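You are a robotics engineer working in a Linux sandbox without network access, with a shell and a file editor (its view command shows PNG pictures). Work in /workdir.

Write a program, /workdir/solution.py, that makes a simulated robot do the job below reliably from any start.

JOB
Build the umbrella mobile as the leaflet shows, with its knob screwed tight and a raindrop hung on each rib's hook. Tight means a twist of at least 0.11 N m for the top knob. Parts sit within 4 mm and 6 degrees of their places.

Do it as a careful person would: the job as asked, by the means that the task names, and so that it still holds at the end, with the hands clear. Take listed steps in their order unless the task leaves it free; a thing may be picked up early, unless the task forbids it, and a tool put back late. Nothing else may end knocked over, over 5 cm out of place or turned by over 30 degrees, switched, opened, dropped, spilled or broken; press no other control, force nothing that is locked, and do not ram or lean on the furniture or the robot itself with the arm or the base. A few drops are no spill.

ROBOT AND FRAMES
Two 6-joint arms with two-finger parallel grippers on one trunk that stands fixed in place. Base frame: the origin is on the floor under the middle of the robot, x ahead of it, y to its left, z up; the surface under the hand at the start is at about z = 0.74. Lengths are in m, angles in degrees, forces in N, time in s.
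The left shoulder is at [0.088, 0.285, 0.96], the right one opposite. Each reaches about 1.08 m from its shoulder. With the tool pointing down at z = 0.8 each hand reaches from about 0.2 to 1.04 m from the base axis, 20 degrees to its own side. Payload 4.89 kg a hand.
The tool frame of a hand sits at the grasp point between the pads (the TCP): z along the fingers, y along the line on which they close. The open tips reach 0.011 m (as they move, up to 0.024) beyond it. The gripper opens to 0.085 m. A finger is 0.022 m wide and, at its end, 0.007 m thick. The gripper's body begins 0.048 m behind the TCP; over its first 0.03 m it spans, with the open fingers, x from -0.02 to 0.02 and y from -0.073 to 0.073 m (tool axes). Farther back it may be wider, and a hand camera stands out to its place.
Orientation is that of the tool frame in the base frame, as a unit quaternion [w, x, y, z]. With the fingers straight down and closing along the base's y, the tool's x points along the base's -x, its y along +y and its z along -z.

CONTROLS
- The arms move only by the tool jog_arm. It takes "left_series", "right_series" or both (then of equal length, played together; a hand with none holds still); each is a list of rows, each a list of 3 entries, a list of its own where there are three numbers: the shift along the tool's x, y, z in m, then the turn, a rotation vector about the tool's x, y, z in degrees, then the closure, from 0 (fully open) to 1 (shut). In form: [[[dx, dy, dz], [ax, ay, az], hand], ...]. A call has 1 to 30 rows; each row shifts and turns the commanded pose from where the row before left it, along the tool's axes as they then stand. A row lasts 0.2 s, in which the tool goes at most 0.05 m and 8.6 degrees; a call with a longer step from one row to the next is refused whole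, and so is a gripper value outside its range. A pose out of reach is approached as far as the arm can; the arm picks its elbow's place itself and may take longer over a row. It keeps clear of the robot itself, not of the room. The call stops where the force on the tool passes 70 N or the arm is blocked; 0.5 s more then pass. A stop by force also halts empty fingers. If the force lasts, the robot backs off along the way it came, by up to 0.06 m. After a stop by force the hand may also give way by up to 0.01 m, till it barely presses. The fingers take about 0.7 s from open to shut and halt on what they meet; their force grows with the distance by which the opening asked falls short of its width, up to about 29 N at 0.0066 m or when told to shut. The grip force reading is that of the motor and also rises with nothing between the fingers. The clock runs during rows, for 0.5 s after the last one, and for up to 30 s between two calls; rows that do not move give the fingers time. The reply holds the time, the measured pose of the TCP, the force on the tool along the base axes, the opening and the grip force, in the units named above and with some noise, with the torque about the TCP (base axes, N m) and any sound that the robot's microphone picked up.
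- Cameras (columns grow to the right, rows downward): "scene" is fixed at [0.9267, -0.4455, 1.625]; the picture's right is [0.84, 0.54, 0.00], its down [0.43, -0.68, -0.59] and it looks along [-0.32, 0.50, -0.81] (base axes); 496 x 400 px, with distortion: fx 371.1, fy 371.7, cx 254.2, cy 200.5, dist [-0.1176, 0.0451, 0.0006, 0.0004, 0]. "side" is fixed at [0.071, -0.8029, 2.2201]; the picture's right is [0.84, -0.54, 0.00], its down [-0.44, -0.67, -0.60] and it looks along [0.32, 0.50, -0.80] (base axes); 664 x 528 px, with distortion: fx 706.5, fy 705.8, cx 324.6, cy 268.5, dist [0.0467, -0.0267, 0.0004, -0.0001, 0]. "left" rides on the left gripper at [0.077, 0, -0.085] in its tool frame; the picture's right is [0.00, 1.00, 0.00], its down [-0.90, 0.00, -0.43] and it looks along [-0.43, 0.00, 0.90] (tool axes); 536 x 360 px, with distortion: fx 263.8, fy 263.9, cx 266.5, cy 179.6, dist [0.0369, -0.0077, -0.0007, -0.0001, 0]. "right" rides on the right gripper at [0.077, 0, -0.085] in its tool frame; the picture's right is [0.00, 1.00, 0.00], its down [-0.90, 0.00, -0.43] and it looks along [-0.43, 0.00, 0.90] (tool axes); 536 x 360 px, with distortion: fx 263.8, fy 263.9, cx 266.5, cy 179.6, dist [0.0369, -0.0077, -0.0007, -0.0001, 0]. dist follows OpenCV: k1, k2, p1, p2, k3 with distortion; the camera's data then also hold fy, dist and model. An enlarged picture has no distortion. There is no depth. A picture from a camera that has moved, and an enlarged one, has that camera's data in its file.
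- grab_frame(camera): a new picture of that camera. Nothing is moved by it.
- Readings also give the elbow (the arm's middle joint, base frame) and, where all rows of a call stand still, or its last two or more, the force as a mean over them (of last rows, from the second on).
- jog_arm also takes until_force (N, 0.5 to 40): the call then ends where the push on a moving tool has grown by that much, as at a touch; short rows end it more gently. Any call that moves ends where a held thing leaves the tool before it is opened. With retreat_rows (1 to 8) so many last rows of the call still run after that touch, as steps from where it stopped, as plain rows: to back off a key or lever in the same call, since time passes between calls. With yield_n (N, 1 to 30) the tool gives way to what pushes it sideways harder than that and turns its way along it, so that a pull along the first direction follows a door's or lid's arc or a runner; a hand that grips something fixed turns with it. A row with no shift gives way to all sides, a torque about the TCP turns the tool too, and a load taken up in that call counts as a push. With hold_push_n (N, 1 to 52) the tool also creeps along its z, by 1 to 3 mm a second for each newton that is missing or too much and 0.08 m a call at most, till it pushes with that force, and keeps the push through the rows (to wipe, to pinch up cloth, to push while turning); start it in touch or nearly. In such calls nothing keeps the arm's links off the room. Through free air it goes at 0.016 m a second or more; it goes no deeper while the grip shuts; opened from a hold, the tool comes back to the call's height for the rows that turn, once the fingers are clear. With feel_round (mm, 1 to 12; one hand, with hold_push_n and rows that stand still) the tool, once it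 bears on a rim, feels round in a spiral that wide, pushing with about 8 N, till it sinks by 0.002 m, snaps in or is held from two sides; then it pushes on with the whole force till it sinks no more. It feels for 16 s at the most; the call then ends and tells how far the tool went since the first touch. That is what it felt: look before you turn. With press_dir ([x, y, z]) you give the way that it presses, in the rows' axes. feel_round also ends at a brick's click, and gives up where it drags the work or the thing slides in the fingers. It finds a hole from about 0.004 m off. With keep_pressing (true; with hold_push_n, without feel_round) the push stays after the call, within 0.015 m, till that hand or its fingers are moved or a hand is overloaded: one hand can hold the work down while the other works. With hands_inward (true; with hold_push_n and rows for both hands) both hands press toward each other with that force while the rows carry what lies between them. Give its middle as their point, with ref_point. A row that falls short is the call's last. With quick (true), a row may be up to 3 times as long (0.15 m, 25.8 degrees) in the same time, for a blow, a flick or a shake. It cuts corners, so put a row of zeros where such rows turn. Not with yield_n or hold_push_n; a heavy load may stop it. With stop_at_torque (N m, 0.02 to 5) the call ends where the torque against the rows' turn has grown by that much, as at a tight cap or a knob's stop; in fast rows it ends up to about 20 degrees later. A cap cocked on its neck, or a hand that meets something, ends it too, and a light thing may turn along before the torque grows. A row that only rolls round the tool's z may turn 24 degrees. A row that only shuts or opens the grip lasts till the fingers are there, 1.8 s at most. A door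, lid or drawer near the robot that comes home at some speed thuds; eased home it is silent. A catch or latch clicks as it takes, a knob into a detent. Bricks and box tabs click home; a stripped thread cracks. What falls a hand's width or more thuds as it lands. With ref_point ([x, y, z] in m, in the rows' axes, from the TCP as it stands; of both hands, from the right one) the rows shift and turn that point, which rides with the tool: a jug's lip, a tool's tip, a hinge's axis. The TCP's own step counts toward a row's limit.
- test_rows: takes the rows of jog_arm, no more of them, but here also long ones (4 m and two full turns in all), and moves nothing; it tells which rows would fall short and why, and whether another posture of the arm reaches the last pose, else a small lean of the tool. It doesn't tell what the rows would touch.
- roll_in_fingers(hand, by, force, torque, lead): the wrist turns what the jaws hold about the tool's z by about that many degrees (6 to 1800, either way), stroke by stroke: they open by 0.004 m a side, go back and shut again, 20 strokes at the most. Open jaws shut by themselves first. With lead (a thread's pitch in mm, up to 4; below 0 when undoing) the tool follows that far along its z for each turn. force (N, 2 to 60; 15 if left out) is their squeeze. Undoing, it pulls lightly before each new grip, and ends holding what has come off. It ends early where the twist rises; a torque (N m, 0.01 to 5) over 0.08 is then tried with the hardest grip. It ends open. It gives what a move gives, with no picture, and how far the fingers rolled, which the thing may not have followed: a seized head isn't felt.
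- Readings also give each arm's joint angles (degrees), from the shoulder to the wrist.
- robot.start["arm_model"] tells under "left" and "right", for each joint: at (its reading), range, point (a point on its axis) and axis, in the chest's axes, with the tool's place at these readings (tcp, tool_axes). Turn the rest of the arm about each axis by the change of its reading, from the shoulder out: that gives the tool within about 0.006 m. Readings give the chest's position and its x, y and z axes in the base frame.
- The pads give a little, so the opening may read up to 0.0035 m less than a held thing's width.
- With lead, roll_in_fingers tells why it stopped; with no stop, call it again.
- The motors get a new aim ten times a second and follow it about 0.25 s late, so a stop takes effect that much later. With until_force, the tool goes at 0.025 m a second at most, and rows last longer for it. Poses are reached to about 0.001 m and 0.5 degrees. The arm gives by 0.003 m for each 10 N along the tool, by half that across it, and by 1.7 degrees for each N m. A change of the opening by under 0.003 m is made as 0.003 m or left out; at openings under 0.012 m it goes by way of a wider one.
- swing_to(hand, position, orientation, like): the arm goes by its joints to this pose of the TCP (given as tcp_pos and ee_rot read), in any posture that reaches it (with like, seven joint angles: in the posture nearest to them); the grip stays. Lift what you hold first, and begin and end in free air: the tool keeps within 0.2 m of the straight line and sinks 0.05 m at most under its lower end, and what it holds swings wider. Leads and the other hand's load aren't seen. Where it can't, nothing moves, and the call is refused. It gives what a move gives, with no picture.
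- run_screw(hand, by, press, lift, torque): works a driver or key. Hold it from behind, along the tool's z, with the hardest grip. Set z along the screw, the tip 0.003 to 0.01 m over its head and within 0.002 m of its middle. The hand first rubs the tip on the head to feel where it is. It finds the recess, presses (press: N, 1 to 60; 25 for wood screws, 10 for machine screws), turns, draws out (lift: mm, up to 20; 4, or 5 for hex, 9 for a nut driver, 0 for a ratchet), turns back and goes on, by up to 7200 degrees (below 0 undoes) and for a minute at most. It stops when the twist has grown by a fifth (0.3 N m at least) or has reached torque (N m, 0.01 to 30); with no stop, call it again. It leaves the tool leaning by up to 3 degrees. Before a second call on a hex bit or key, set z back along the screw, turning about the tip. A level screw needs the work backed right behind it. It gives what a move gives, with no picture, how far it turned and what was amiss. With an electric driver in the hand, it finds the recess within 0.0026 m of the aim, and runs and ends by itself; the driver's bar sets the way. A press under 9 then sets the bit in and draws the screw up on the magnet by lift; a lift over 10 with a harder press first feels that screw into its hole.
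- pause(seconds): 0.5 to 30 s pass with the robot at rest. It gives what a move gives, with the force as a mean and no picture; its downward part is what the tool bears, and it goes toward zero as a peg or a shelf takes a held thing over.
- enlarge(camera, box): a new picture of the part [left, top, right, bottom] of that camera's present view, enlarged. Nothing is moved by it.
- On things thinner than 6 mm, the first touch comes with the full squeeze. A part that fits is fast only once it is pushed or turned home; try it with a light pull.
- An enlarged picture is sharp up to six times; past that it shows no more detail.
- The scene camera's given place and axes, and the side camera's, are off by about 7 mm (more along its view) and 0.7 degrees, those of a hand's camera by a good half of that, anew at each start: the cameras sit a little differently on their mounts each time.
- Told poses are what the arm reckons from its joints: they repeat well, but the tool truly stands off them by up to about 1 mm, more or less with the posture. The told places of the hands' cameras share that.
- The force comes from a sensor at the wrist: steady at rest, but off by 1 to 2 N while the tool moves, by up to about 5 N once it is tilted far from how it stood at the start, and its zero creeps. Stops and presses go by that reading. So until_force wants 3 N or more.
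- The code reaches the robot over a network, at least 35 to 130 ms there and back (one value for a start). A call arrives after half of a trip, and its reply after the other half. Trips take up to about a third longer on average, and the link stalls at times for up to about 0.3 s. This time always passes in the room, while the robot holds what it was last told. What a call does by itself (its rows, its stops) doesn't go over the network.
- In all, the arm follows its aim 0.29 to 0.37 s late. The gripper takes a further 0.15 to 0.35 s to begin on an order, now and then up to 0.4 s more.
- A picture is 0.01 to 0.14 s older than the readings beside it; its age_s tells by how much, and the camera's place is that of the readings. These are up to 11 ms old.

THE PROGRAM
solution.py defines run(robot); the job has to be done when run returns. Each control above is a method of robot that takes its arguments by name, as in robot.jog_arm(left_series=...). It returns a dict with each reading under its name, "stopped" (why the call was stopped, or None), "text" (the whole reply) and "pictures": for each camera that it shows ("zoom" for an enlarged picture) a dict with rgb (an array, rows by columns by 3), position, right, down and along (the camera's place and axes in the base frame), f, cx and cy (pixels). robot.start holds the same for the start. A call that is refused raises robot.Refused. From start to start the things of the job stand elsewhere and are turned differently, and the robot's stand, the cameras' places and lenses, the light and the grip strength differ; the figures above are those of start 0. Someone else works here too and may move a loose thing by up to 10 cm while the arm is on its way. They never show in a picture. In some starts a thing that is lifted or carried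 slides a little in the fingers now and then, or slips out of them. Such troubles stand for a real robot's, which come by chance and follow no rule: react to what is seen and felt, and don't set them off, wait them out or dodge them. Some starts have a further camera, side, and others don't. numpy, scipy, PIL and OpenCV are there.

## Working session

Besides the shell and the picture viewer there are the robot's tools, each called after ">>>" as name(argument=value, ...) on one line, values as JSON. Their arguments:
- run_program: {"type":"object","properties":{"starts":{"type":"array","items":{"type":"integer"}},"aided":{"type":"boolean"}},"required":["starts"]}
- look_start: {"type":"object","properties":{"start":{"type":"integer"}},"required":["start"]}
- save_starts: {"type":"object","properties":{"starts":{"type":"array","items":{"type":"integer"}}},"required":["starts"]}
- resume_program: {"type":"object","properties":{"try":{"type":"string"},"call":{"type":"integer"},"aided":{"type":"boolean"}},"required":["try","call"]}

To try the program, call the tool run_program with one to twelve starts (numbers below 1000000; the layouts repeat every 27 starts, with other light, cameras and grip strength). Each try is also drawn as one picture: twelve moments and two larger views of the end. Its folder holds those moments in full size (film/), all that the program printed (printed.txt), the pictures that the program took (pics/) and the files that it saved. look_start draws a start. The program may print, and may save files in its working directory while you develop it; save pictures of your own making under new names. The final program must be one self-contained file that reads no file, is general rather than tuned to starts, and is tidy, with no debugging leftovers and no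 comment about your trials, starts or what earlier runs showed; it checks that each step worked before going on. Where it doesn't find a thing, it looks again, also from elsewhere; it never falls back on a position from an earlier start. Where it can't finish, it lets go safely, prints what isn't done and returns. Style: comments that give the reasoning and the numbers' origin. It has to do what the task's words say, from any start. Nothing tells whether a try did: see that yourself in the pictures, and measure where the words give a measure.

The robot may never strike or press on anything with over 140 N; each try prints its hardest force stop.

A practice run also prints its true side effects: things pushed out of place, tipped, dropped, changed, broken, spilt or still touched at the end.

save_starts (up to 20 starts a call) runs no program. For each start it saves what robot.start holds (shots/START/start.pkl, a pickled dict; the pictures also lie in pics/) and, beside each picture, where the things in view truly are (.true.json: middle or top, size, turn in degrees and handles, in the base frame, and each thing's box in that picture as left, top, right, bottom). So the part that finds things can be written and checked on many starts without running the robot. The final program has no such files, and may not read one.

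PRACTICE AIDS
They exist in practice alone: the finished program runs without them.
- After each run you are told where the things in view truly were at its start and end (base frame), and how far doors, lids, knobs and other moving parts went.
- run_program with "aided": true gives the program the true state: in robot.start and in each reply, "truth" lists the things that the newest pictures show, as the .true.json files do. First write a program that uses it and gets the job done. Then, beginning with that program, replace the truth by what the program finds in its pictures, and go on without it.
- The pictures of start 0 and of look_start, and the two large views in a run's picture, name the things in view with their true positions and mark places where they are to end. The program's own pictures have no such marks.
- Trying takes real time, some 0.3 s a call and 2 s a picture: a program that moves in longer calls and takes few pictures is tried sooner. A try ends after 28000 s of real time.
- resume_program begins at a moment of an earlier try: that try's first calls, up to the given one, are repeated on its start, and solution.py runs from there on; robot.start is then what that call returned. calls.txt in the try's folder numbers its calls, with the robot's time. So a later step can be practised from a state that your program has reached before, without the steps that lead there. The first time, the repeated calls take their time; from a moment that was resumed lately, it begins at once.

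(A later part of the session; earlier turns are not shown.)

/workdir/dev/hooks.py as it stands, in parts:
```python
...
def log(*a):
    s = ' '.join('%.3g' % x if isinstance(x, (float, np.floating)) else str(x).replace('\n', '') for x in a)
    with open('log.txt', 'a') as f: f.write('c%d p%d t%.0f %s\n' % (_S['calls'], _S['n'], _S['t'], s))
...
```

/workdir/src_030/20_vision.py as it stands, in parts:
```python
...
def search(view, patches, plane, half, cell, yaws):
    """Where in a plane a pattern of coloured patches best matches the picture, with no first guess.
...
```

>>> run_program(starts=[216,217,218,219,220,222,224,225,226,227,228,229])

```text
start 216: the program ran to its end; ended at 1514 s after 645 calls; force stops 0; side effects: none; picture: runs/034_start216/film.png
truly, at the start (base frame, m): puddle base middle [0.659, 0.022, 0.758], turned -18.0 degrees; plywood duck middle [0.6, -0.352, 0.772], turned -54.0 degrees; plywood duck middle [0.637, -0.326, 0.772], turned -54.0 degrees; plywood splash middle [0.674, -0.299, 0.772], turned -54.0 degrees; plywood splash middle [0.712, -0.272, 0.772], turned -54.0 degrees; mobile mast middle [0.653, -0.149, 0.849], turned -54.0 degrees; slotted hub middle [0.541, -0.246, 0.772], turned -54.0 degrees; umbrella rib middle [0.634, 0.234, 0.782], turned -92.0 degrees; hanging raindrop middle [0.639, 0.349, 0.781], turned -92.0 degrees; umbrella rib middle [0.67, 0.233, 0.782], turned -92.0 degrees; hanging raindrop middle [0.675, 0.348, 0.781], turned -92.0 degrees; umbrella rib middle [0.706, 0.231, 0.782], turned -92.0 degrees; hanging raindrop middle [0.711, 0.346, 0.781], turned -92.0 degrees; umbrella rib middle [0.742, 0.23, 0.782], turned -92.0 degrees; hanging raindrop middle [0.747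, 0.345, 0.781], turned -92.0 degrees; umbrella rib middle [0.778, 0.228, 0.782], turned -92.0 degrees
truly, at the end (base frame, m): puddle base middle [0.659, 0.022, 0.758], turned -18.0 degrees; plywood duck middle [0.682, -0.034, 0.774], turned -18.0 degrees; plywood duck middle [0.593, -0.005, 0.774], turned -18.0 degrees; plywood splash middle [0.711, 0.037, 0.774], turned -18.0 degrees; plywood splash middle [0.612, 0.069, 0.774], turned 162.0 degrees; mobile mast middle [0.651, 0.02, 0.853], turned -78.0 degrees; slotted hub middle [0.652, 0.02, 0.89], turned -19.0 degrees; umbrella rib middle [0.71, 0.0, 0.904], turned -19.0 degrees; hanging raindrop middle [0.754, -0.014, 0.876], turned 71.0 degrees; umbrella rib middle [0.593, 0.04, 0.905], turned 161.0 degrees; hanging raindrop middle [0.549, 0.054, 0.877], turned -109.0 degrees; umbrella rib middle [0.698, 0.061, 0.904], turned 42.0 degrees; hanging raindrop middle [0.733, 0.091, 0.876], turned 132.0 degrees; umbrella rib middle [0.605, -0.021, 0.905], turned -139.0 degrees; hanging raindrop middle [0.57, -0.05, 0.877], turned 131.0 degrees; umbrella rib middle [0.639, 0.081, 0.905], turned 101.0 degrees
The mobile is built and its knob is tight.

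start 217: the program ran to its end; ended at 2057 s after 823 calls; force stops 0; side effects: none; picture: runs/034_start217/film.png
truly, at the start (base frame, m): puddle base middle [0.747, -0.039, 0.758], turned 6.0 degrees; plywood duck middle [0.673, -0.347, 0.772], turned -87.0 degrees; plywood duck middle [0.719, -0.345, 0.772], turned -87.0 degrees; plywood splash middle [0.765, -0.342, 0.772], turned -87.0 degrees; plywood splash middle [0.811, -0.339, 0.772], turned -87.0 degrees; mobile mast middle [0.828, -0.204, 0.849], turned -87.0 degrees; slotted hub middle [0.681, -0.226, 0.772], turned -87.0 degrees; umbrella rib middle [0.541, 0.255, 0.782], turned -118.0 degrees; hanging raindrop middle [0.596, 0.356, 0.781], turned -118.0 degrees; umbrella rib middle [0.573, 0.238, 0.782], turned -118.0 degrees; hanging raindrop middle [0.627, 0.339, 0.781], turned -118.0 degrees; umbrella rib middle [0.604, 0.221, 0.782], turned -118.0 degrees; hanging raindrop middle [0.659, 0.322, 0.781], turned -118.0 degrees; umbrella rib middle [0.636, 0.204, 0.782], turned -118.0 degrees; hanging raindrop middle [0.691, 0.305, 0.781], turned -118.0 degrees; umbrella rib middle [0.668, 0.186, 0.782], turned -118.0 degrees
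truly, at the end (base frame, m): puddle base middle [0.665, -0.025, 0.758], turned 6.0 degrees; plywood duck middle [0.71, -0.066, 0.774], turned 6.0 degrees; plywood duck middle [0.616, -0.076, 0.774], turned 6.0 degrees; plywood splash middle [0.707, 0.01, 0.774], turned -174.0 degrees; plywood splash middle [0.604, -0.001, 0.774], turned 6.0 degrees; mobile mast middle [0.659, -0.03, 0.853], turned -54.0 degrees; slotted hub middle [0.659, -0.03, 0.89], turned -54.0 degrees; umbrella rib middle [0.721, -0.023, 0.904], turned 6.0 degrees; hanging raindrop middle [0.762, -0.019, 0.876], turned 96.0 degrees; umbrella rib middle [0.597, -0.036, 0.905], turned -174.0 degrees; hanging raindrop middle [0.555, -0.04, 0.877], turned 96.0 degrees; umbrella rib middle [0.684, 0.027, 0.905], turned 66.0 degrees; hanging raindrop middle [0.701, 0.065, 0.878], turned 156.0 degrees; umbrella rib middle [0.634, -0.087, 0.904], turned -114.0 degrees; hanging raindrop middle [0.616, -0.124, 0.876], turned 156.0 degrees; umbrella rib middle [0.623, 0.02, 0.905], turned 126.0 degrees
Trouble: the fingers missed the splash 1.
Trouble: the rib 3 has slipped out of the fingers.
Trouble: the fingers missed the rib 5.
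Trouble: there was no getting hold of the rib 5 where it lay.
Trouble: there was no getting hold of the rib 5 where it lay.
The mobile is built and its knob is tight.

start 218: the program ran to its end; ended at 1648 s after 691 calls; force stops 0; side effects: none; picture: runs/034_start218/film.png
truly, at the start (base frame, m): puddle base middle [0.715, -0.018, 0.758], turned -10.0 degrees; plywood duck middle [0.654, -0.342, 0.772], turned -94.0 degrees; plywood duck middle [0.7, -0.346, 0.772], turned -94.0 degrees; plywood splash middle [0.745, -0.349, 0.772], turned -94.0 degrees; plywood splash middle [0.791, -0.352, 0.772], turned -94.0 degrees; mobile mast middle [0.825, -0.22, 0.849], turned -94.0 degrees; slotted hub middle [0.677, -0.223, 0.772], turned -94.0 degrees; umbrella rib middle [0.573, 0.19, 0.782], turned -63.0 degrees; hanging raindrop middle [0.52, 0.293, 0.781], turned -63.0 degrees; umbrella rib middle [0.605, 0.206, 0.782], turned -63.0 degrees; hanging raindrop middle [0.553, 0.309, 0.781], turned -63.0 degrees; umbrella rib middle [0.637, 0.223, 0.782], turned -63.0 degrees; hanging raindrop middle [0.585, 0.325, 0.781], turned -63.0 degrees; umbrella rib middle [0.669, 0.239, 0.782], turned -63.0 degrees; hanging raindrop middle [0.617, 0.342, 0.781], turned -63.0 degrees; umbrella rib middle [0.701, 0.255, 0.782], turned -63.0 degrees
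truly, at the end (base frame, m): puddle base middle [0.683, -0.003, 0.758], turned -10.0 degrees; plywood duck middle [0.714, -0.055, 0.774], turned -10.0 degrees; plywood duck middle [0.622, -0.039, 0.774], turned -11.0 degrees; plywood splash middle [0.734, 0.019, 0.774], turned -10.0 degrees; plywood splash middle [0.631, 0.037, 0.774], turned 170.0 degrees; mobile mast middle [0.676, -0.006, 0.853], turned -68.0 degrees; slotted hub middle [0.676, -0.006, 0.89], turned -71.0 degrees; umbrella rib middle [0.738, -0.018, 0.904], turned -11.0 degrees; hanging raindrop middle [0.778, -0.026, 0.876], turned -101.0 degrees; umbrella rib middle [0.616, 0.005, 0.905], turned 169.0 degrees; hanging raindrop middle [0.574, 0.015, 0.878], turned -101.0 degrees; umbrella rib middle [0.717, 0.041, 0.905], turned 49.0 degrees; hanging raindrop middle [0.744, 0.072, 0.878], turned -41.0 degrees; umbrella rib middle [0.636, -0.053, 0.904], turned -131.0 degrees; hanging raindrop middle [0.609, -0.084, 0.876], turned -41.0 degrees; umbrella rib middle [0.656, 0.052, 0.906], turned 109.0 degrees
Trouble: the rib 6 has slipped out of the fingers.
The mobile is built and its knob is tight.

start 219: the program ran to its end; ended at 1605 s after 693 calls; force stops 0; side effects: none; picture: runs/034_start219/film.png
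truly, at the start (base frame, m): puddle base middle [0.454, 0.01, 0.758], turned -28.0 degrees; plywood duck middle [0.485, -0.328, 0.772], turned -100.0 degrees; plywood duck middle [0.53, -0.336, 0.772], turned -100.0 degrees; plywood splash middle [0.575, -0.343, 0.772], turned -100.0 degrees; plywood splash middle [0.621, -0.351, 0.772], turned -100.0 degrees; mobile mast middle [0.667, -0.223, 0.849], turned -100.0 degrees; slotted hub middle [0.519, -0.212, 0.772], turned -100.0 degrees; umbrella rib middle [0.521, 0.233, 0.782], turned -92.0 degrees; hanging raindrop middle [0.524, 0.348, 0.781], turned -92.0 degrees; umbrella rib middle [0.557, 0.232, 0.782], turned -92.0 degrees; hanging raindrop middle [0.56, 0.347, 0.781], turned -92.0 degrees; umbrella rib middle [0.592, 0.231, 0.782], turned -92.0 degrees; hanging raindrop middle [0.596, 0.346, 0.781], turned -92.0 degrees; umbrella rib middle [0.628, 0.23, 0.782], turned -92.0 degrees; hanging raindrop middle [0.632, 0.345, 0.781], turned -92.0 degrees; umbrella rib middle [0.664, 0.228, 0.782], turned -92.0 degrees
truly, at the end (base frame, m): puddle base middle [0.454, 0.01, 0.758], turned -28.0 degrees; plywood duck middle [0.468, -0.049, 0.774], turned -28.0 degrees; plywood duck middle [0.385, -0.005, 0.774], turned -28.0 degrees; plywood splash middle [0.508, 0.016, 0.774], turned 152.0 degrees; plywood splash middle [0.416, 0.064, 0.774], turned 152.0 degrees; mobile mast middle [0.446, 0.01, 0.853], turned -28.0 degrees; slotted hub middle [0.446, 0.01, 0.89], turned -27.0 degrees; umbrella rib middle [0.502, -0.019, 0.904], turned -27.0 degrees; hanging raindrop middle [0.539, -0.038, 0.876], turned 63.0 degrees; umbrella rib middle [0.391, 0.038, 0.905], turned 152.0 degrees; hanging raindrop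 middle [0.355, 0.057, 0.877], turned 62.0 degrees; umbrella rib middle [0.498, 0.043, 0.905], turned 33.0 degrees; hanging raindrop middle [0.534, 0.066, 0.878], turned 122.0 degrees; umbrella rib middle [0.394, -0.024, 0.904], turned -147.0 degrees; hanging raindrop middle [0.359, -0.046, 0.876], turned 123.0 degrees; umbrella rib middle [0.444, 0.071, 0.906], turned 93.0 degrees
The mobile is built and its knob is tight.

start 220: the program ran to its end; ended at 1922 s after 702 calls; force stops 0; side effects: none; picture: runs/034_start220/film.png
truly, at the start (base frame, m): puddle base middle [0.597, -0.006, 0.758], turned 111.0 degrees; plywood duck middle [0.586, -0.397, 0.772], turned -56.0 degrees; plywood duck middle [0.624, -0.371, 0.772], turned -56.0 degrees; plywood splash middle [0.662, -0.346, 0.772], turned -56.0 degrees; plywood splash middle [0.701, -0.32, 0.772], turned -56.0 degrees; mobile mast middle [0.647, -0.195, 0.849], turned -56.0 degrees; slotted hub middle [0.531, -0.289, 0.772], turned -56.0 degrees; umbrella rib middle [0.566, 0.257, 0.782], turned -92.0 degrees; hanging raindrop middle [0.57, 0.372, 0.781], turned -92.0 degrees; umbrella rib middle [0.602, 0.256, 0.782], turned -92.0 degrees; hanging raindrop middle [0.606, 0.371, 0.781], turned -92.0 degrees; umbrella rib middle [0.638, 0.254, 0.782], turned -92.0 degrees; hanging raindrop middle [0.642, 0.369, 0.781], turned -92.0 degrees; umbrella rib middle [0.674, 0.253, 0.782], turned -92.0 degrees; hanging raindrop middle [0.678, 0.368, 0.781], turned -92.0 degrees; umbrella rib middle [0.71, 0.252, 0.782], turned -92.0 degrees
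truly, at the end (base frame, m): puddle base middle [0.597, -0.006, 0.758], turned 111.0 degrees; plywood duck middle [0.624, 0.048, 0.774], turned 111.0 degrees; plywood duck middle [0.659, -0.04, 0.774], turned 111.0 degrees; plywood splash middle [0.551, 0.026, 0.774], turned 111.0 degrees; plywood splash middle [0.59, -0.072, 0.774], turned 111.0 degrees; mobile mast middle [0.603, -0.01, 0.854], turned -68.0 degrees; slotted hub middle [0.603, -0.009, 0.89], turned -8.0 degrees; umbrella rib middle [0.58, 0.049, 0.903], turned 112.0 degrees; hanging raindrop middle [0.57, 0.372, 0.781], turned -92.0 degrees; umbrella rib middle [0.627, -0.067, 0.903], turned -68.0 degrees; hanging raindrop middle [0.606, 0.371, 0.781], turned -92.0 degrees; umbrella rib middle [0.541, -0.001, 0.903], turned 172.0 degrees; hanging raindrop middle [0.642, 0.369, 0.781], turned -92.0 degrees; umbrella rib middle [0.665, -0.017, 0.903], turned -8.0 degrees; hanging raindrop middle [0.678, 0.368, 0.781], turned -92.0 degrees; umbrella rib middle [0.62, 0.258, 0.75], turned -13.0 degrees
Trouble: there was no getting hold of the rib 5 where it lay.
Trouble: there was no getting hold of the rib 5 where it lay.
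Trouble: there was no getting hold of the rib 5 where it lay.
Trouble: there was no getting hold of the rib 5 where it lay.
Trouble: there was no getting hold of the rib 5 where it lay.
Trouble: there was no getting hold of the rib 5 where it lay.
Trouble: there was no getting hold of the rib 5 where it lay.
Trouble: there was no getting hold of the rib 5 where it lay.
Trouble: there was no getting hold of the rib 5 where it lay.
Trouble: there was no getting hold of the rib 5 where it lay.
Trouble: there was no getting hold of the rib 5 where it lay.
Trouble: there was no getting hold of the rib 5 where it lay.
Trouble: there was no getting hold of the rib 5 where it lay.
Trouble: there was no getting hold of the rib 5 where it lay.
Giving up: one step has failed again and again.
Not built in: rib 5, cap, knob, drop 1, drop 2, drop 3, drop 4, drop 5, drop 6

start 222: the program ran to its end; ended at 1548 s after 635 calls; force stops 0; side effects: none; picture: runs/034_start222/film.png
truly, at the start (base frame, m): puddle base middle [0.811, 0.045, 0.758], turned -141.0 degrees; plywood duck middle [0.682, -0.305, 0.772], turned -77.0 degrees; plywood duck middle [0.727, -0.294, 0.772], turned -77.0 degrees; plywood splash middle [0.772, -0.283, 0.772], turned -77.0 degrees; plywood splash middle [0.816, -0.272, 0.772], turned -77.0 degrees; mobile mast middle [0.808, -0.136, 0.849], turned -77.0 degrees; slotted hub middle [0.668, -0.185, 0.772], turned -77.0 degrees; umbrella rib middle [0.757, 0.285, 0.782], turned -80.0 degrees; hanging raindrop middle [0.738, 0.398, 0.781], turned -80.0 degrees; umbrella rib middle [0.793, 0.291, 0.782], turned -80.0 degrees; hanging raindrop middle [0.773, 0.404, 0.781], turned -80.0 degrees; umbrella rib middle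 [0.828, 0.297, 0.782], turned -80.0 degrees; hanging raindrop middle [0.809, 0.41, 0.781], turned -80.0 degrees; umbrella rib middle [0.864, 0.303, 0.782], turned -80.0 degrees; hanging raindrop middle [0.844, 0.416, 0.781], turned -80.0 degrees; umbrella rib middle [0.899, 0.309, 0.782], turned -80.0 degrees
truly, at the end (base frame, m): puddle base middle [0.669, -0.006, 0.758], turned -141.0 degrees; plywood duck middle [0.609, 0.004, 0.774], turned -141.0 degrees; plywood duck middle [0.682, 0.064, 0.774], turned -141.0 degrees; plywood splash middle [0.653, -0.058, 0.774], turned 39.0 degrees; plywood splash middle [0.733, 0.008, 0.774], turned -141.0 degrees; mobile mast middle [0.672, 0.001, 0.853], turned -81.0 degrees; slotted hub middle [0.672, 0.001, 0.89], turned -81.0 degrees; umbrella rib middle [0.624, -0.038, 0.905], turned -141.0 degrees; hanging raindrop middle [0.592, -0.065, 0.878], turned 129.0 degrees; umbrella rib middle [0.721, 0.04, 0.904], turned 39.0 degrees; hanging raindrop middle [0.753, 0.067, 0.876], turned -51.0 degrees; umbrella rib middle [0.682, -0.06, 0.905], turned -81.0 degrees; hanging raindrop middle [0.689, -0.102, 0.877], turned 9.0 degrees; umbrella rib middle [0.662, 0.062, 0.905], turned 100.0 degrees; hanging raindrop middle [0.655, 0.103, 0.876], turned 9.0 degrees; umbrella rib middle [0.73, -0.021, 0.904], turned -21.0 degrees
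The mobile is built and its knob is tight.

start 224: the program ran to its end; ended at 3486 s after 1152 calls; force stops 0; side effects: none; picture: runs/034_start224/film.png
truly, at the start (base frame, m): puddle base middle [0.764, 0.067, 0.758], turned 177.0 degrees; plywood duck middle [0.756, -0.214, 0.772], turned -112.0 degrees; plywood duck middle [0.799, -0.231, 0.772], turned -112.0 degrees; plywood splash middle [0.842, -0.247, 0.772], turned -112.0 degrees; plywood splash middle [0.885, -0.264, 0.772], turned -112.0 degrees; mobile mast middle [0.957, -0.148, 0.849], turned -112.0 degrees; slotted hub middle [0.814, -0.107, 0.772], turned -112.0 degrees; umbrella rib middle [0.674, 0.267, 0.782], turned -60.0 degrees; hanging raindrop middle [0.616, 0.367, 0.781], turned -60.0 degrees; umbrella rib middle [0.705, 0.285, 0.782], turned -60.0 degrees; hanging raindrop middle [0.647, 0.385, 0.781], turned -60.0 degrees; umbrella rib middle [0.736, 0.303, 0.782], turned -60.0 degrees; hanging raindrop middle [0.678, 0.403, 0.781], turned -60.0 degrees; umbrella rib middle [0.767, 0.321, 0.782], turned -60.0 degrees; hanging raindrop middle [0.709, 0.421, 0.781], turned -60.0 degrees; umbrella rib middle [0.798, 0.34, 0.782], turned -60.0 degrees
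truly, at the end (base frame, m): puddle base middle [0.672, -0.003, 0.758], turned 177.0 degrees; plywood duck middle [0.634, 0.046, 0.774], turned 176.0 degrees; plywood duck middle [0.728, 0.04, 0.774], turned 177.0 degrees; plywood splash middle [0.624, -0.03, 0.774], turned 176.0 degrees; plywood splash middle [0.728, -0.036, 0.774], turned 177.0 degrees; mobile mast middle [0.873, -0.264, 0.768], turned -13.0 degrees; slotted hub middle [0.814, -0.107, 0.772], turned -112.0 degrees; umbrella rib middle [0.674, 0.267, 0.782], turned -60.0 degrees; hanging raindrop middle [0.616, 0.367, 0.781], turned -60.0 degrees; umbrella rib middle [0.705, 0.285, 0.782], turned -60.0 degrees; hanging raindrop middle [0.647, 0.385, 0.781], turned -60.0 degrees; umbrella rib middle [0.736, 0.303, 0.782], turned -60.0 degrees; hanging raindrop middle [0.678, 0.403, 0.781], turned -60.0 degrees; umbrella rib middle [0.767, 0.321, 0.782], turned -60.0 degrees; hanging raindrop middle [0.709, 0.421, 0.781], turned -60.0 degrees; umbrella rib middle [0.798, 0.34, 0.782], turned -60.0 degrees
Trouble: the fingers missed the mast.
Trouble: the mast is not to be seen.
Trouble: the fingers missed the mast.
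Trouble: the mast is not to be seen.
Trouble: the mast is not to be seen.
Trouble: the mast is not to be seen.
Giving up: one step has failed again and again.
Not built in: mast, hub, rib 1, rib 2, rib 3, rib 4, rib 5, rib 6, cap, knob, drop 1, drop 2, drop 3, drop 4, drop 5, drop 6

start 225: the program ran to its end; ended at 3547 s after 1468 calls; force stops 0; side effects: none; picture: runs/034_start225/film.png
truly, at the start (base frame, m): puddle base middle [0.668, 0.008, 0.758], turned 168.0 degrees; plywood duck middle [0.651, -0.32, 0.772], turned -85.0 degrees; plywood duck middle [0.697, -0.315, 0.772], turned -85.0 degrees; plywood splash middle [0.743, -0.311, 0.772], turned -85.0 degrees; plywood splash middle [0.789, -0.306, 0.772], turned -85.0 degrees; mobile mast middle [0.8, -0.17, 0.849], turned -85.0 degrees; slotted hub middle [0.654, -0.198, 0.772], turned -85.0 degrees; umbrella rib middle [0.528, 0.214, 0.782], turned -71.0 degrees; hanging raindrop middle [0.491, 0.323, 0.781], turned -71.0 degrees; umbrella rib middle [0.562, 0.226, 0.782], turned -71.0 degrees; hanging raindrop middle [0.525, 0.335, 0.781], turned -71.0 degrees; umbrella rib middle [0.596, 0.238, 0.782], turned -71.0 degrees; hanging raindrop middle [0.559, 0.347, 0.781], turned -71.0 degrees; umbrella rib middle [0.63, 0.25, 0.782], turned -71.0 degrees; hanging raindrop middle [0.593, 0.358, 0.781], turned -71.0 degrees; umbrella rib middle [0.664, 0.261, 0.782], turned -71.0 degrees
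truly, at the end (base frame, m): puddle base middle [0.668, 0.008, 0.758], turned 168.0 degrees; plywood duck middle [0.639, 0.061, 0.774], turned 168.0 degrees; plywood duck middle [0.73, 0.041, 0.774], turned 168.0 degrees; plywood splash middle [0.617, -0.012, 0.774], turned -12.0 degrees; plywood splash middle [0.719, -0.034, 0.774], turned 168.0 degrees; mobile mast middle [0.675, 0.01, 0.853], turned -72.0 degrees; slotted hub middle [0.675, 0.01, 0.89], turned -72.0 degrees; umbrella rib middle [0.614, 0.023, 0.904], turned 168.0 degrees; hanging raindrop middle [0.573, 0.031, 0.876], turned -102.0 degrees; umbrella rib middle [0.736, -0.002, 0.905], turned -11.0 degrees; hanging raindrop middle [0.776, -0.011, 0.878], turned -102.0 degrees; umbrella rib middle [0.634, -0.036, 0.904], turned -132.0 degrees; hanging raindrop middle [0.606, -0.068, 0.875], turned -42.0 degrees; umbrella rib middle [0.716, 0.056, 0.905], turned 48.0 degrees; hanging raindrop middle [0.744, 0.088, 0.878], turned -41.0 degrees; umbrella rib middle [0.695, -0.049, 0.904], turned -71.0 degrees
Trouble: the duck 2 has slipped out of the fingers.
Trouble: the splash 1 did not go home.
Trouble: the fingers met something on their way to the rib 6.
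Trouble: the fingers met something on their way to the rib 6.
Trouble: there was no getting hold of the rib 6 where it lay.
Trouble: the fingers met something on their way to the rib 6.
Trouble: the fingers met something on their way to the rib 6.
Trouble: there was no getting hold of the rib 6 where it lay.
Trouble: the fingers met something on their way to the rib 6.
Trouble: the fingers met something on their way to the rib 6.
Trouble: there was no getting hold of the rib 6 where it lay.
The mobile is built and its knob is tight.

start 226: the program ran to its end; ended at 2270 s after 907 calls; force stops 0; side effects: none; picture: runs/034_start226/film.png
truly, at the start (base frame, m): puddle base middle [0.64, 0.046, 0.758], turned -45.0 degrees; plywood duck middle [0.615, -0.269, 0.772], turned -92.0 degrees; plywood duck middle [0.661, -0.271, 0.772], turned -92.0 degrees; plywood splash middle [0.707, -0.272, 0.772], turned -92.0 degrees; plywood splash middle [0.753, -0.274, 0.772], turned -92.0 degrees; mobile mast middle [0.782, -0.141, 0.849], turned -92.0 degrees; slotted hub middle [0.634, -0.149, 0.772], turned -92.0 degrees; umbrella rib middle [0.747, 0.299, 0.782], turned -93.0 degrees; hanging raindrop middle [0.754, 0.413, 0.781], turned -93.0 degrees; umbrella rib middle [0.783, 0.297, 0.782], turned -93.0 degrees; hanging raindrop middle [0.79, 0.411, 0.781], turned -93.0 degrees; umbrella rib middle [0.819, 0.294, 0.782], turned -93.0 degrees; hanging raindrop middle [0.825, 0.409, 0.781], turned -93.0 degrees; umbrella rib middle [0.855, 0.292, 0.782], turned -93.0 degrees; hanging raindrop middle [0.861, 0.407, 0.781], turned -93.0 degrees; umbrella rib middle [0.891, 0.29, 0.782], turned -93.0 degrees
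truly, at the end (base frame, m): puddle base middle [0.64, 0.046, 0.758], turned -46.0 degrees; plywood duck middle [0.635, -0.015, 0.774], turned -45.0 degrees; plywood duck middle [0.569, 0.053, 0.774], turned -46.0 degrees; plywood splash middle [0.693, 0.035, 0.774], turned 134.0 degrees; plywood splash middle [0.62, 0.109, 0.774], turned -46.0 degrees; mobile mast middle [0.633, 0.048, 0.853], turned 74.0 degrees; slotted hub middle [0.633, 0.048, 0.89], turned -46.0 degrees; umbrella rib middle [0.676, 0.003, 0.904], turned -46.0 degrees; hanging raindrop middle [0.706, -0.025, 0.876], turned -136.0 degrees; umbrella rib middle [0.59, 0.092, 0.905], turned 134.0 degrees; hanging raindrop middle [0.56, 0.124, 0.877], turned 44.0 degrees; umbrella rib middle [0.693, 0.063, 0.905], turned 14.0 degrees; hanging raindrop middle [0.732, 0.074, 0.878], turned 112.0 degrees; umbrella rib middle [0.572, 0.032, 0.904], turned -166.0 degrees; hanging raindrop middle [0.532, 0.022, 0.876], turned 104.0 degrees; umbrella rib middle [0.65, 0.107, 0.905], turned 74.0 degrees
Trouble: the drop 6 has slipped out of the fingers.
The mobile is built and its knob is tight.

start 227: the program ran to its end; ended at 2524 s after 995 calls; force stops 0; side effects: none; picture: runs/034_start227/film.png
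truly, at the start (base frame, m): puddle base middle [0.617, -0.001, 0.758], turned 115.0 degrees; plywood duck middle [0.672, -0.37, 0.772], turned -76.0 degrees; plywood duck middle [0.717, -0.359, 0.772], turned -76.0 degrees; plywood splash middle [0.761, -0.348, 0.772], turned -76.0 degrees; plywood splash middle [0.806, -0.337, 0.772], turned -76.0 degrees; mobile mast middle [0.798, -0.201, 0.849], turned -76.0 degrees; slotted hub middle [0.657, -0.25, 0.772], turned -76.0 degrees; umbrella rib middle [0.574, 0.228, 0.782], turned -91.0 degrees; hanging raindrop middle [0.576, 0.343, 0.781], turned -91.0 degrees; umbrella rib middle [0.61, 0.227, 0.782], turned -91.0 degrees; hanging raindrop middle [0.612, 0.342, 0.781], turned -91.0 degrees; umbrella rib middle [0.646, 0.227, 0.782], turned -91.0 degrees; hanging raindrop middle [0.648, 0.342, 0.781], turned -91.0 degrees; umbrella rib middle [0.682, 0.226, 0.782], turned -91.0 degrees; hanging raindrop middle [0.684, 0.341, 0.781], turned -91.0 degrees; umbrella rib middle [0.718, 0.225, 0.782], turned -91.0 degrees
truly, at the end (base frame, m): puddle base middle [0.617, -0.001, 0.758], turned 115.0 degrees; plywood duck middle [0.641, 0.055, 0.774], turned 115.0 degrees; plywood duck middle [0.682, -0.03, 0.774], turned 115.0 degrees; plywood splash middle [0.57, 0.027, 0.774], turned 115.0 degrees; plywood splash middle [0.615, -0.067, 0.774], turned 116.0 degrees; mobile mast middle [0.623, -0.006, 0.853], turned -65.0 degrees; slotted hub middle [0.623, -0.006, 0.89], turned -64.0 degrees; umbrella rib middle [0.596, 0.05, 0.905], turned 116.0 degrees; hanging raindrop middle [0.578, 0.087, 0.878], turned -154.0 degrees; umbrella rib middle [0.651, -0.061, 0.904], turned -63.0 degrees; hanging raindrop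 middle [0.67, -0.098, 0.876], turned -154.0 degrees; umbrella rib middle [0.562, -0.001, 0.906], turned 176.0 degrees; hanging raindrop middle [0.52, 0.001, 0.878], turned 86.0 degrees; umbrella rib middle [0.686, -0.01, 0.904], turned -4.0 degrees; hanging raindrop middle [0.726, -0.014, 0.875], turned 86.0 degrees; umbrella rib middle [0.588, -0.057, 0.905], turned -125.0 degrees
The mobile is built and its knob is tight.

start 228: the program ran to its end; ended at 2316 s after 935 calls; force stops 0; side effects: none; picture: runs/034_start228/film.png
truly, at the start (base frame, m): puddle base middle [0.782, 0.027, 0.758], turned -165.0 degrees; plywood duck middle [0.611, -0.269, 0.772], turned -102.0 degrees; plywood duck middle [0.655, -0.279, 0.772], turned -102.0 degrees; plywood splash middle [0.7, -0.288, 0.772], turned -102.0 degrees; plywood splash middle [0.745, -0.298, 0.772], turned -102.0 degrees; mobile mast middle [0.798, -0.173, 0.849], turned -102.0 degrees; slotted hub middle [0.65, -0.154, 0.772], turned -102.0 degrees; umbrella rib middle [0.734, 0.288, 0.782], turned -102.0 degrees; hanging raindrop middle [0.758, 0.4, 0.781], turned -102.0 degrees; umbrella rib middle [0.769, 0.28, 0.782], turned -102.0 degrees; hanging raindrop middle [0.793, 0.393, 0.781], turned -102.0 degrees; umbrella rib middle [0.804, 0.273, 0.782], turned -102.0 degrees; hanging raindrop middle [0.828, 0.385, 0.781], turned -102.0 degrees; umbrella rib middle [0.84, 0.265, 0.782], turned -102.0 degrees; hanging raindrop middle [0.864, 0.378, 0.781], turned -102.0 degrees; umbrella rib middle [0.875, 0.258, 0.782], turned -102.0 degrees
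truly, at the end (base frame, m): puddle base middle [0.66, 0.013, 0.758], turned -165.0 degrees; plywood duck middle [0.61, 0.046, 0.774], turned -165.0 degrees; plywood duck middle [0.7, 0.071, 0.774], turned -165.0 degrees; plywood splash middle [0.625, -0.029, 0.774], turned -165.0 degrees; plywood splash middle [0.725, -0.001, 0.774], turned -164.0 degrees; mobile mast middle [0.665, 0.018, 0.853], turned 135.0 degrees; slotted hub middle [0.665, 0.018, 0.89], turned -45.0 degrees; umbrella rib middle [0.605, 0.002, 0.903], turned -165.0 degrees; hanging raindrop middle [0.764, 0.399, 0.781], turned -102.0 degrees; umbrella rib middle [0.725, 0.035, 0.903], turned 15.0 degrees; hanging raindrop middle [0.799, 0.391, 0.781], turned -102.0 degrees; umbrella rib middle [0.649, -0.042, 0.903], turned -104.0 degrees; hanging raindrop middle [0.834, 0.384, 0.781], turned -102.0 degrees; umbrella rib middle [0.681, 0.079, 0.903], turned 75.0 degrees; hanging raindrop middle [0.87, 0.377, 0.781], turned -102.0 degrees; umbrella rib middle [0.902, 0.334, 0.762], turned 161.0 degrees
Trouble: the mast did not go home.
Trouble: the mast has slipped out of the fingers.
Trouble: the fingers missed the mast.
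Trouble: the fingers missed the mast.
Trouble: there was no getting hold of the mast where it lay.
Trouble: there was no getting hold of the rib 5 where it lay.
Trouble: there was no getting hold of the rib 5 where it lay.
Trouble: there was no getting hold of the rib 5 where it lay.
Trouble: there was no getting hold of the rib 5 where it lay.
Trouble: there was no getting hold of the rib 5 where it lay.
Trouble: there was no getting hold of the rib 5 where it lay.
Trouble: there was no getting hold of the rib 5 where it lay.
Trouble: there was no getting hold of the rib 5 where it lay.
Trouble: there was no getting hold of the rib 5 where it lay.
Trouble: there was no getting hold of the rib 5 where it lay.
Trouble: there was no getting hold of the rib 5 where it lay.
Trouble: there was no getting hold of the rib 5 where it lay.
Trouble: there was no getting hold of the rib 5 where it lay.
Trouble: there was no getting hold of the rib 5 where it lay.
Giving up: one step has failed again and again.
Not built in: rib 5, cap, knob, drop 1, drop 2, drop 3, drop 4, drop 5, drop 6

start 229: the program ran to its end; ended at 1982 s after 801 calls; force stops 0; side effects: none; picture: runs/034_start229/film.png
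truly, at the start (base frame, m): puddle base middle [0.699, -0.019, 0.758], turned -87.0 degrees; plywood duck middle [0.771, -0.363, 0.772], turned -75.0 degrees; plywood duck middle [0.816, -0.351, 0.772], turned -75.0 degrees; plywood splash middle [0.86, -0.339, 0.772], turned -75.0 degrees; plywood splash middle [0.904, -0.327, 0.772], turned -75.0 degrees; mobile mast middle [0.893, -0.191, 0.849], turned -75.0 degrees; slotted hub middle [0.754, -0.243, 0.772], turned -75.0 degrees; umbrella rib middle [0.794, 0.218, 0.782], turned -73.0 degrees; hanging raindrop middle [0.759, 0.327, 0.781], turned -73.0 degrees; umbrella rib middle [0.828, 0.228, 0.782], turned -73.0 degrees; hanging raindrop middle [0.794, 0.338, 0.781], turned -73.0 degrees; umbrella rib middle [0.862, 0.239, 0.782], turned -73.0 degrees; hanging raindrop middle [0.828, 0.349, 0.781], turned -73.0 degrees; umbrella rib middle [0.897, 0.25, 0.782], turned -73.0 degrees; hanging raindrop middle [0.862, 0.359, 0.781], turned -73.0 degrees; umbrella rib middle [0.931, 0.26, 0.782], turned -73.0 degrees
truly, at the end (base frame, m): puddle base middle [0.68, -0.013, 0.758], turned -87.0 degrees; plywood duck middle [0.636, -0.055, 0.774], turned -87.0 degrees; plywood duck middle [0.631, 0.039, 0.774], turned -87.0 degrees; plywood splash middle [0.712, -0.056, 0.774], turned 93.0 degrees; plywood splash middle [0.707, 0.047, 0.774], turned 93.0 degrees; mobile mast middle [0.676, -0.007, 0.853], turned -87.0 degrees; slotted hub middle [0.676, -0.007, 0.89], turned -87.0 degrees; umbrella rib middle [0.678, -0.069, 0.904], turned -88.0 degrees; hanging raindrop middle [0.679, -0.114, 0.876], turned -178.0 degrees; umbrella rib middle [0.674, 0.055, 0.905], turned 92.0 degrees; hanging raindrop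 middle [0.671, 0.101, 0.877], turned 1.0 degrees; umbrella rib middle [0.731, -0.036, 0.905], turned -28.0 degrees; hanging raindrop middle [0.772, -0.056, 0.877], turned 62.0 degrees; umbrella rib middle [0.621, 0.021, 0.905], turned 153.0 degrees; hanging raindrop middle [0.58, 0.042, 0.877], turned 62.0 degrees; umbrella rib middle [0.727, 0.027, 0.905], turned 34.0 degrees
Trouble: the fingers met something on their way to the drop 1.
Trouble: the fingers met something on their way to the drop 1.
Trouble: the drop 3 does not show in its place.
Trouble: the drop 3 has slipped out of the fingers.
Trouble: the right hand stopped on its way (stopped in row 4 (right hand): the held thing left the tool; the commanded pose is now the measured one).
Trouble: there was no getting hold of the drop 1 where it lay.
The mobile is built and its knob is tight.
```

```bash
cd /workdir
grep -c CHAOS runs/034_*/log.txt | sed 's/runs.034_start//; s/.log.txt//' | tr '\n' ' '; echo; for s in 220 228; do echo == $s; grep -v guess runs/034_start$s/log.txt | awk '/CHAOS rib 5/{p=1} p' | grep "closer\|drag\|gather\|CHAOS\|checkpoint" | cut -c1-130 | head -24; done
```

```text
216:3 217:4 218:3 219:5 220:1 222:3 224:1 225:3 226:7 227:5 228:3 229:3 
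== 220
c272 p60 t576 CHAOS rib 5 [ 542.    28.7 1074.7]
c315 p78 t699 closer rib 5 [0.66 0.26 0.75] 0.945 [612.89 264.52 751.13  90.2   -6.54  -6.9 ]
c315 p78 t699 drag left 591 -70.3 [662.14 232.81 752.78   0.     0.    14.81] [  3.25 -39.87   0.  ]
c319 p78 t724 dragged [0.7 0.2 0.2]
c341 p87 t782 closer rib 5 [0.66 0.26 0.75] 0.976 [613.05 264.59 751.02  90.27  -6.64  -6.85]
c341 p87 t782 drag left 575 -70.1 [661.15 248.25 752.87   0.     0.   -54.02] [  3.81 -39.82   0.  ]
c346 p87 t811 dragged [0.7 0.5 0.3]
c348 p87 t818 == checkpoint rib 6 stored
c368 p91 t862 == checkpoint rib 5 lost
c389 p100 t917 closer rib 5 [0.66 0.26 0.75] 0.923 [611.95 264.89 750.98  90.41  -5.66  -5.88]
c389 p100 t917 drag left 631 -69.1 [659.1  233.48 752.67   0.     0.   -81.9 ] [ -1.99 -39.95   0.  ]
c394 p100 t947 dragged [ 0.  -0.2  0.9]
c416 p109 t1005 closer rib 5 [0.66 0.26 0.75] 0.967 [613.52 266.74 751.27  90.18  -7.8   -7.99]
c416 p109 t1005 drag left 651 -68.8 [ 659.09  237.35  753.04   -0.     -0.   -102.22] [  1.33 -39.98   0.  ]
c444 p118 t1094 closer rib 5 [0.61 0.26 0.75] 0.981 [559.16 274.73 751.08  89.87 -10.62 -10.92]
c444 p118 t1094 drag left 540 -66.6 [606.07 256.09 752.88   0.     0.    13.35] [  1.95 -39.95   0.  ]
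c449 p118 t1121 dragged [0.5 0.3 0.3]
c472 p127 t1182 closer rib 5 [0.61 0.26 0.75] 0.818 [559.16 274.63 751.39  89.91 -10.54 -10.75]
c472 p127 t1182 drag left 621 -66.2 [606.6  258.07 753.26   0.     0.   -25.2 ] [ -5.02 -39.68   0.  ]
c477 p127 t1211 dragged [0.6 0.2 0.5]
c499 p136 t1265 closer rib 5 [0.61 0.26 0.75] 0.903 [560.96 276.9  750.61  89.64 -12.92 -12.77]
c499 p136 t1265 drag left 550 -65.9 [ 608.88  255.54  752.67   -0.     -0.   -144.84] [  2.93 -39.89   0.  ]
c506 p136 t1298 dragged [-0.1  0.6  0.4]
c528 p145 t1354 closer rib 5 [0.61 0.26 0.75] 0.858 [560.87 276.58 750.75  89.66 -12.9  -12.4 ]
== 228
c532 p123 t1181 CHAOS rib 5 [ 882.6  289.9 1074.3]
c553 p132 t1238 closer rib 5 [0.9  0.33 0.76] 0.782 [945.15 312.76 755.94  22.67  75.51 139.81]
c553 p132 t1238 drag left 3 6.28 [872.77 346.61 767.19   0.     0.    84.27] [ 36.69 -15.92   0.  ]
c559 p132 t1261 dragged [-5.3 -1.2  7.2]
c581 p141 t1314 closer rib 5 [0.91 0.33 0.76] 0.774 [952.64 310.48 756.15  22.51  73.51 139.34]
c581 p141 t1314 drag left 2 -6.75 [887.19 344.06 769.91   0.     0.    74.11] [-39.82  -3.79   0.  ]
c585 p141 t1338 dragged [-0.5 -0.7  0.4]
c587 p141 t1344 == checkpoint rib 6 stored
c607 p145 t1388 == checkpoint rib 5 lost
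c628 p154 t1438 closer rib 5 [0.91 0.33 0.76] 0.829 [955.43 310.55 756.12  23.04  74.06 139.52]
c628 p154 t1438 drag left 11 -6.84 [868.71 334.84 759.63   0.     0.    87.52] [-39.32   7.33   0.  ]
c633 p154 t1462 dragged [-0.3 -0.5  0.9]
c655 p163 t1513 closer rib 5 [0.91 0.33 0.76] 0.793 [955.17 310.37 756.31  23.    74.14 139.52]
c655 p163 t1513 drag left 8 -7.2 [893.22 341.87 770.81   0.     0.    81.29] [-39.29   7.5    0.  ]
c660 p163 t1536 dragged [-0.7 -0.5  1. ]
c682 p172 t1588 closer rib 5 [0.91 0.33 0.76] 0.783 [955.62 310.48 756.02  22.82  74.27 139.45]
c682 p172 t1588 drag left 8 -0.462 [913.72 339.31 770.     2.47 -27.29  83.39] [-39.66   5.2    0.  ]
c687 p172 t1611 dragged [-0.2 -0.8 -0.2]
c709 p181 t1663 closer rib 5 [0.91 0.33 0.76] 0.688 [954.87 310.62 755.75  23.64  74.31 139.82]
c709 p181 t1663 drag left 6 1.67 [948.09 335.13 774.23  -7.47 -30.1  125.95] [ 34.64 -20.     0.  ]
c715 p181 t1689 dragged [-0.7  0.2 -0.3]
c737 p190 t1744 closer rib 5 [0.91 0.33 0.76] 0.776 [955.68 311.96 755.7   20.36  78.81 141.93]
c737 p190 t1744 drag left 3 8.12 [ 888.89  337.81  768.27   -0.     -0.   -118.15] [39.54 -6.02  0.  ]
c742 p190 t1771 dragged [-7.7 -3.1  9.2]
```

```bash
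cd /workdir && cat dev/show.py | head -20; python3 dev/show.py 3 - 034:220 76 77 78 034:228 139 140 141 && python3 -c "
from PIL import Image; print(Image.open('/workdir/v/a.png').size)"
```

```text
exec(open('/workdir/dev/tools.py').read())
if __name__=='__main__' and len(sys.argv)>3:
    cols,ov=int(sys.argv[1]),sys.argv[2]; ims=[]; run=None
    for a in sys.argv[3:]:
        if ':' in a: run=a; continue
        for n in (range(int(a.split('-')[0]),int(a.split('-')[1])+1) if '-' in a else [a]):
            v=q(run,n); it=[]; j=v.job
            if 'w' in ov: it+=[(j.where[k],b.outline) for k,b in BOARDS.items() if k in j.where]
            if 'h' in ov: it+=[(a.pose@a.load.pose,m) for a in j.arms if a.load for m in a.load.kind.models]
            if 's' in ov and v.part: it+=[(j.site(v.part),m) for m in v.part.kind.models]
            ims.append(overlay(v,it,float(os.environ.get('S',1))))
    tile(ims,cols)
(1608, 714)
```

View /workdir/v/a.png

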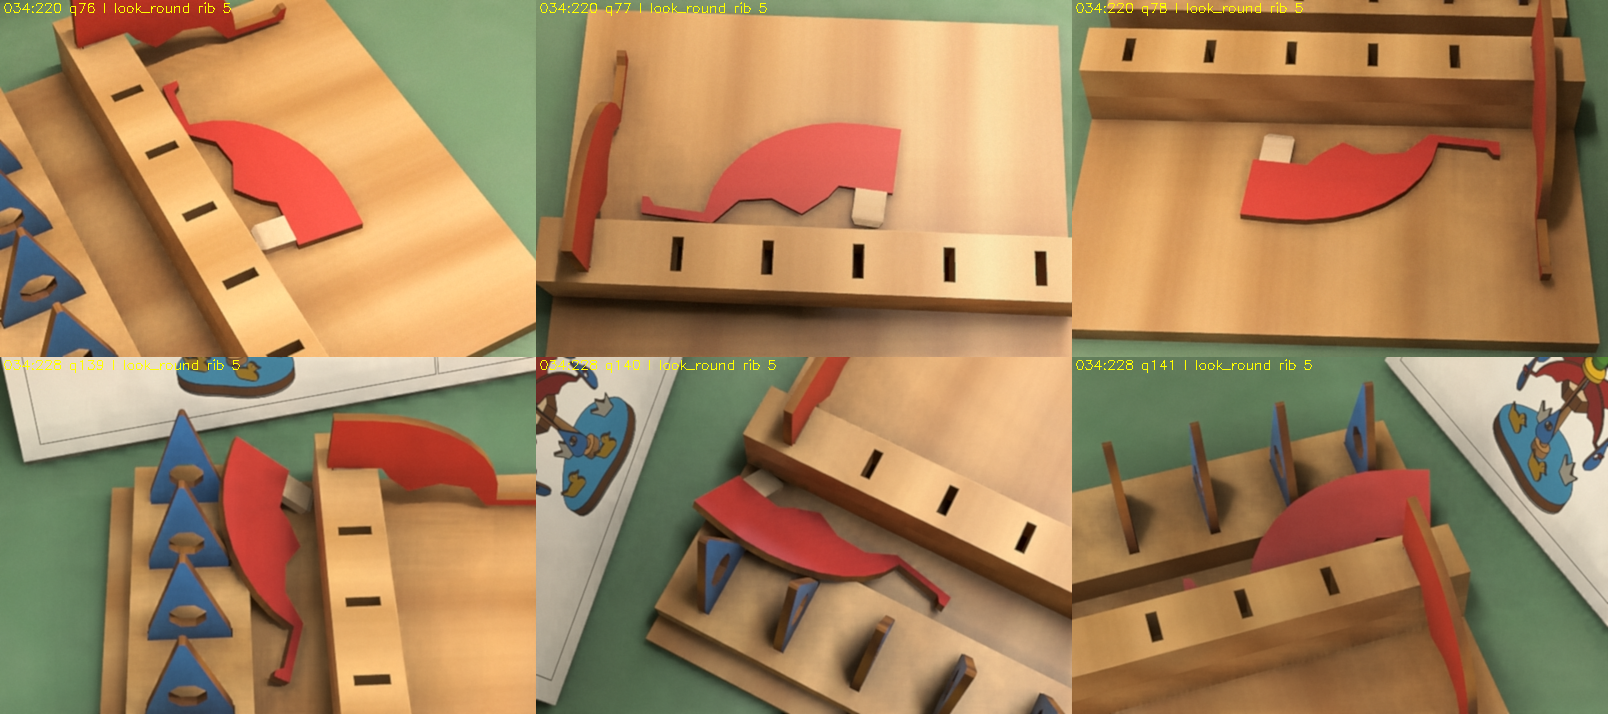

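```bash
cd /workdir && awk '/^c31[6-9] /{p=1} /^c320 /{p=0} p' runs/034_start220/replies.txt | grep "^c3\|left_tcp_pos\|left_force\|stopped\|left_grip_w\|mean force" | cut -c1-150; python3 - <<'E'
import re,glob,numpy as np
# all drags: how far did the part move along the way afterwards
for f in sorted(glob.glob('/workdir/runs/02[1-9]_*/log.txt')+glob.glob('/workdir/runs/03*_*/log.txt')):
    last=None; pend=None; out=[]
    for l in open(f):
        m=re.search(r'closer ([a-z]+(?: \d)?) \[(.*?)\] (\S+) \[(.*)\]',l)
        if m and float(m.group(3))>.3:
            x=np.array(m.group(4).split(),float)
            if pend and pend[0]==m.group(1): out.append('%s:%d/%s'%(pend[0][:3],(x[:3]-pend[1][:3])@pend[2]/40,pend[3])); pend=None
            last=(m.group(1),x)
        m=re.search(r' drag .*\[(.*?)\] \[(.*?)\]',l)
        if m: pend=[last[0],last[1],np.array(m.group(2).split(),float),'notouch']
        m=re.search(r' dragged \[(.*?)\]',l)
        if m and pend: pend[3]='%.0fN'%float(m.group(1).split()[2])
    if out: print(f.split('/')[-2][:3]+':'+f.split('start')[1].split('/')[0],' '.join(out))
E
```

```text
c316 jog_arm {}
left_tcp_pos: [0.6622, 0.233, 1.0273]
left_force: [0.5, -0.1, 0.6]
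left_mean force: [0.8, 0.08, 0.16]
left_grip_width: 0.0
right_mean force: [-0.23, 0.83, -0.19]
c317 jog_arm {}
left_tcp_pos: [0.6622, 0.2331, 0.8174]
left_force: [0.9, 0.2, 0.1]
left_mean force: [1.06, -0.02, -0.02]
left_grip_width: 0.0
right_mean force: [-0.04, 0.76, -0.18]
c318 jog_arm {'until_force': 4}
left_tcp_pos: [0.6625, 0.2332, 0.7757]
left_force: [1.0, 0.7, 1.4]
left_grip_width: 0.0
stopped in row 30 (left hand): the force on the tool changed by as much as was asked; the commanded pose now lies on the row's line, as far along as t
c319 jog_arm {}
left_tcp_pos: [0.6656, 0.1933, 0.7748]
left_force: [0.7, 0.2, 0.2]
left_grip_width: 0.0
021:82 rib:1/notouch
021:86 rib:2/-0N rib:2/notouch
028:165 rib:0/notouch rib:0/3N rib:-2/-0N rib:-1/notouch rib:1/notouch rib:0/-1N rib:0/1N rib:1/notouch rib:2/-1N rib:0/-1N rib:3/notouch
029:164 dro:0/1N
029:171 rib:0/3N
031:165 rib:1/1N rib:0/0N rib:-7/-1N rib:0/notouch
034:217 rib:23/-0N rib:19/3N
034:220 rib:0/0N rib:0/0N rib:-1/1N rib:-9/notouch rib:0/0N rib:-2/0N rib:0/0N rib:0/0N rib:0/0N rib:0/0N rib:0/0N rib:0/0N rib:1/0N
034:225 rib:1/-1N rib:0/-0N rib:15/-1N
034:228 mas:0/0N rib:7/7N rib:-2/0N rib:0/1N rib:0/1N rib:0/-0N rib:0/-0N rib:4/9N rib:1/1N rib:-1/notouch rib:0/0N rib:0/1N rib:0/1N rib:0/1N
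034:229 dro:33/3N
```

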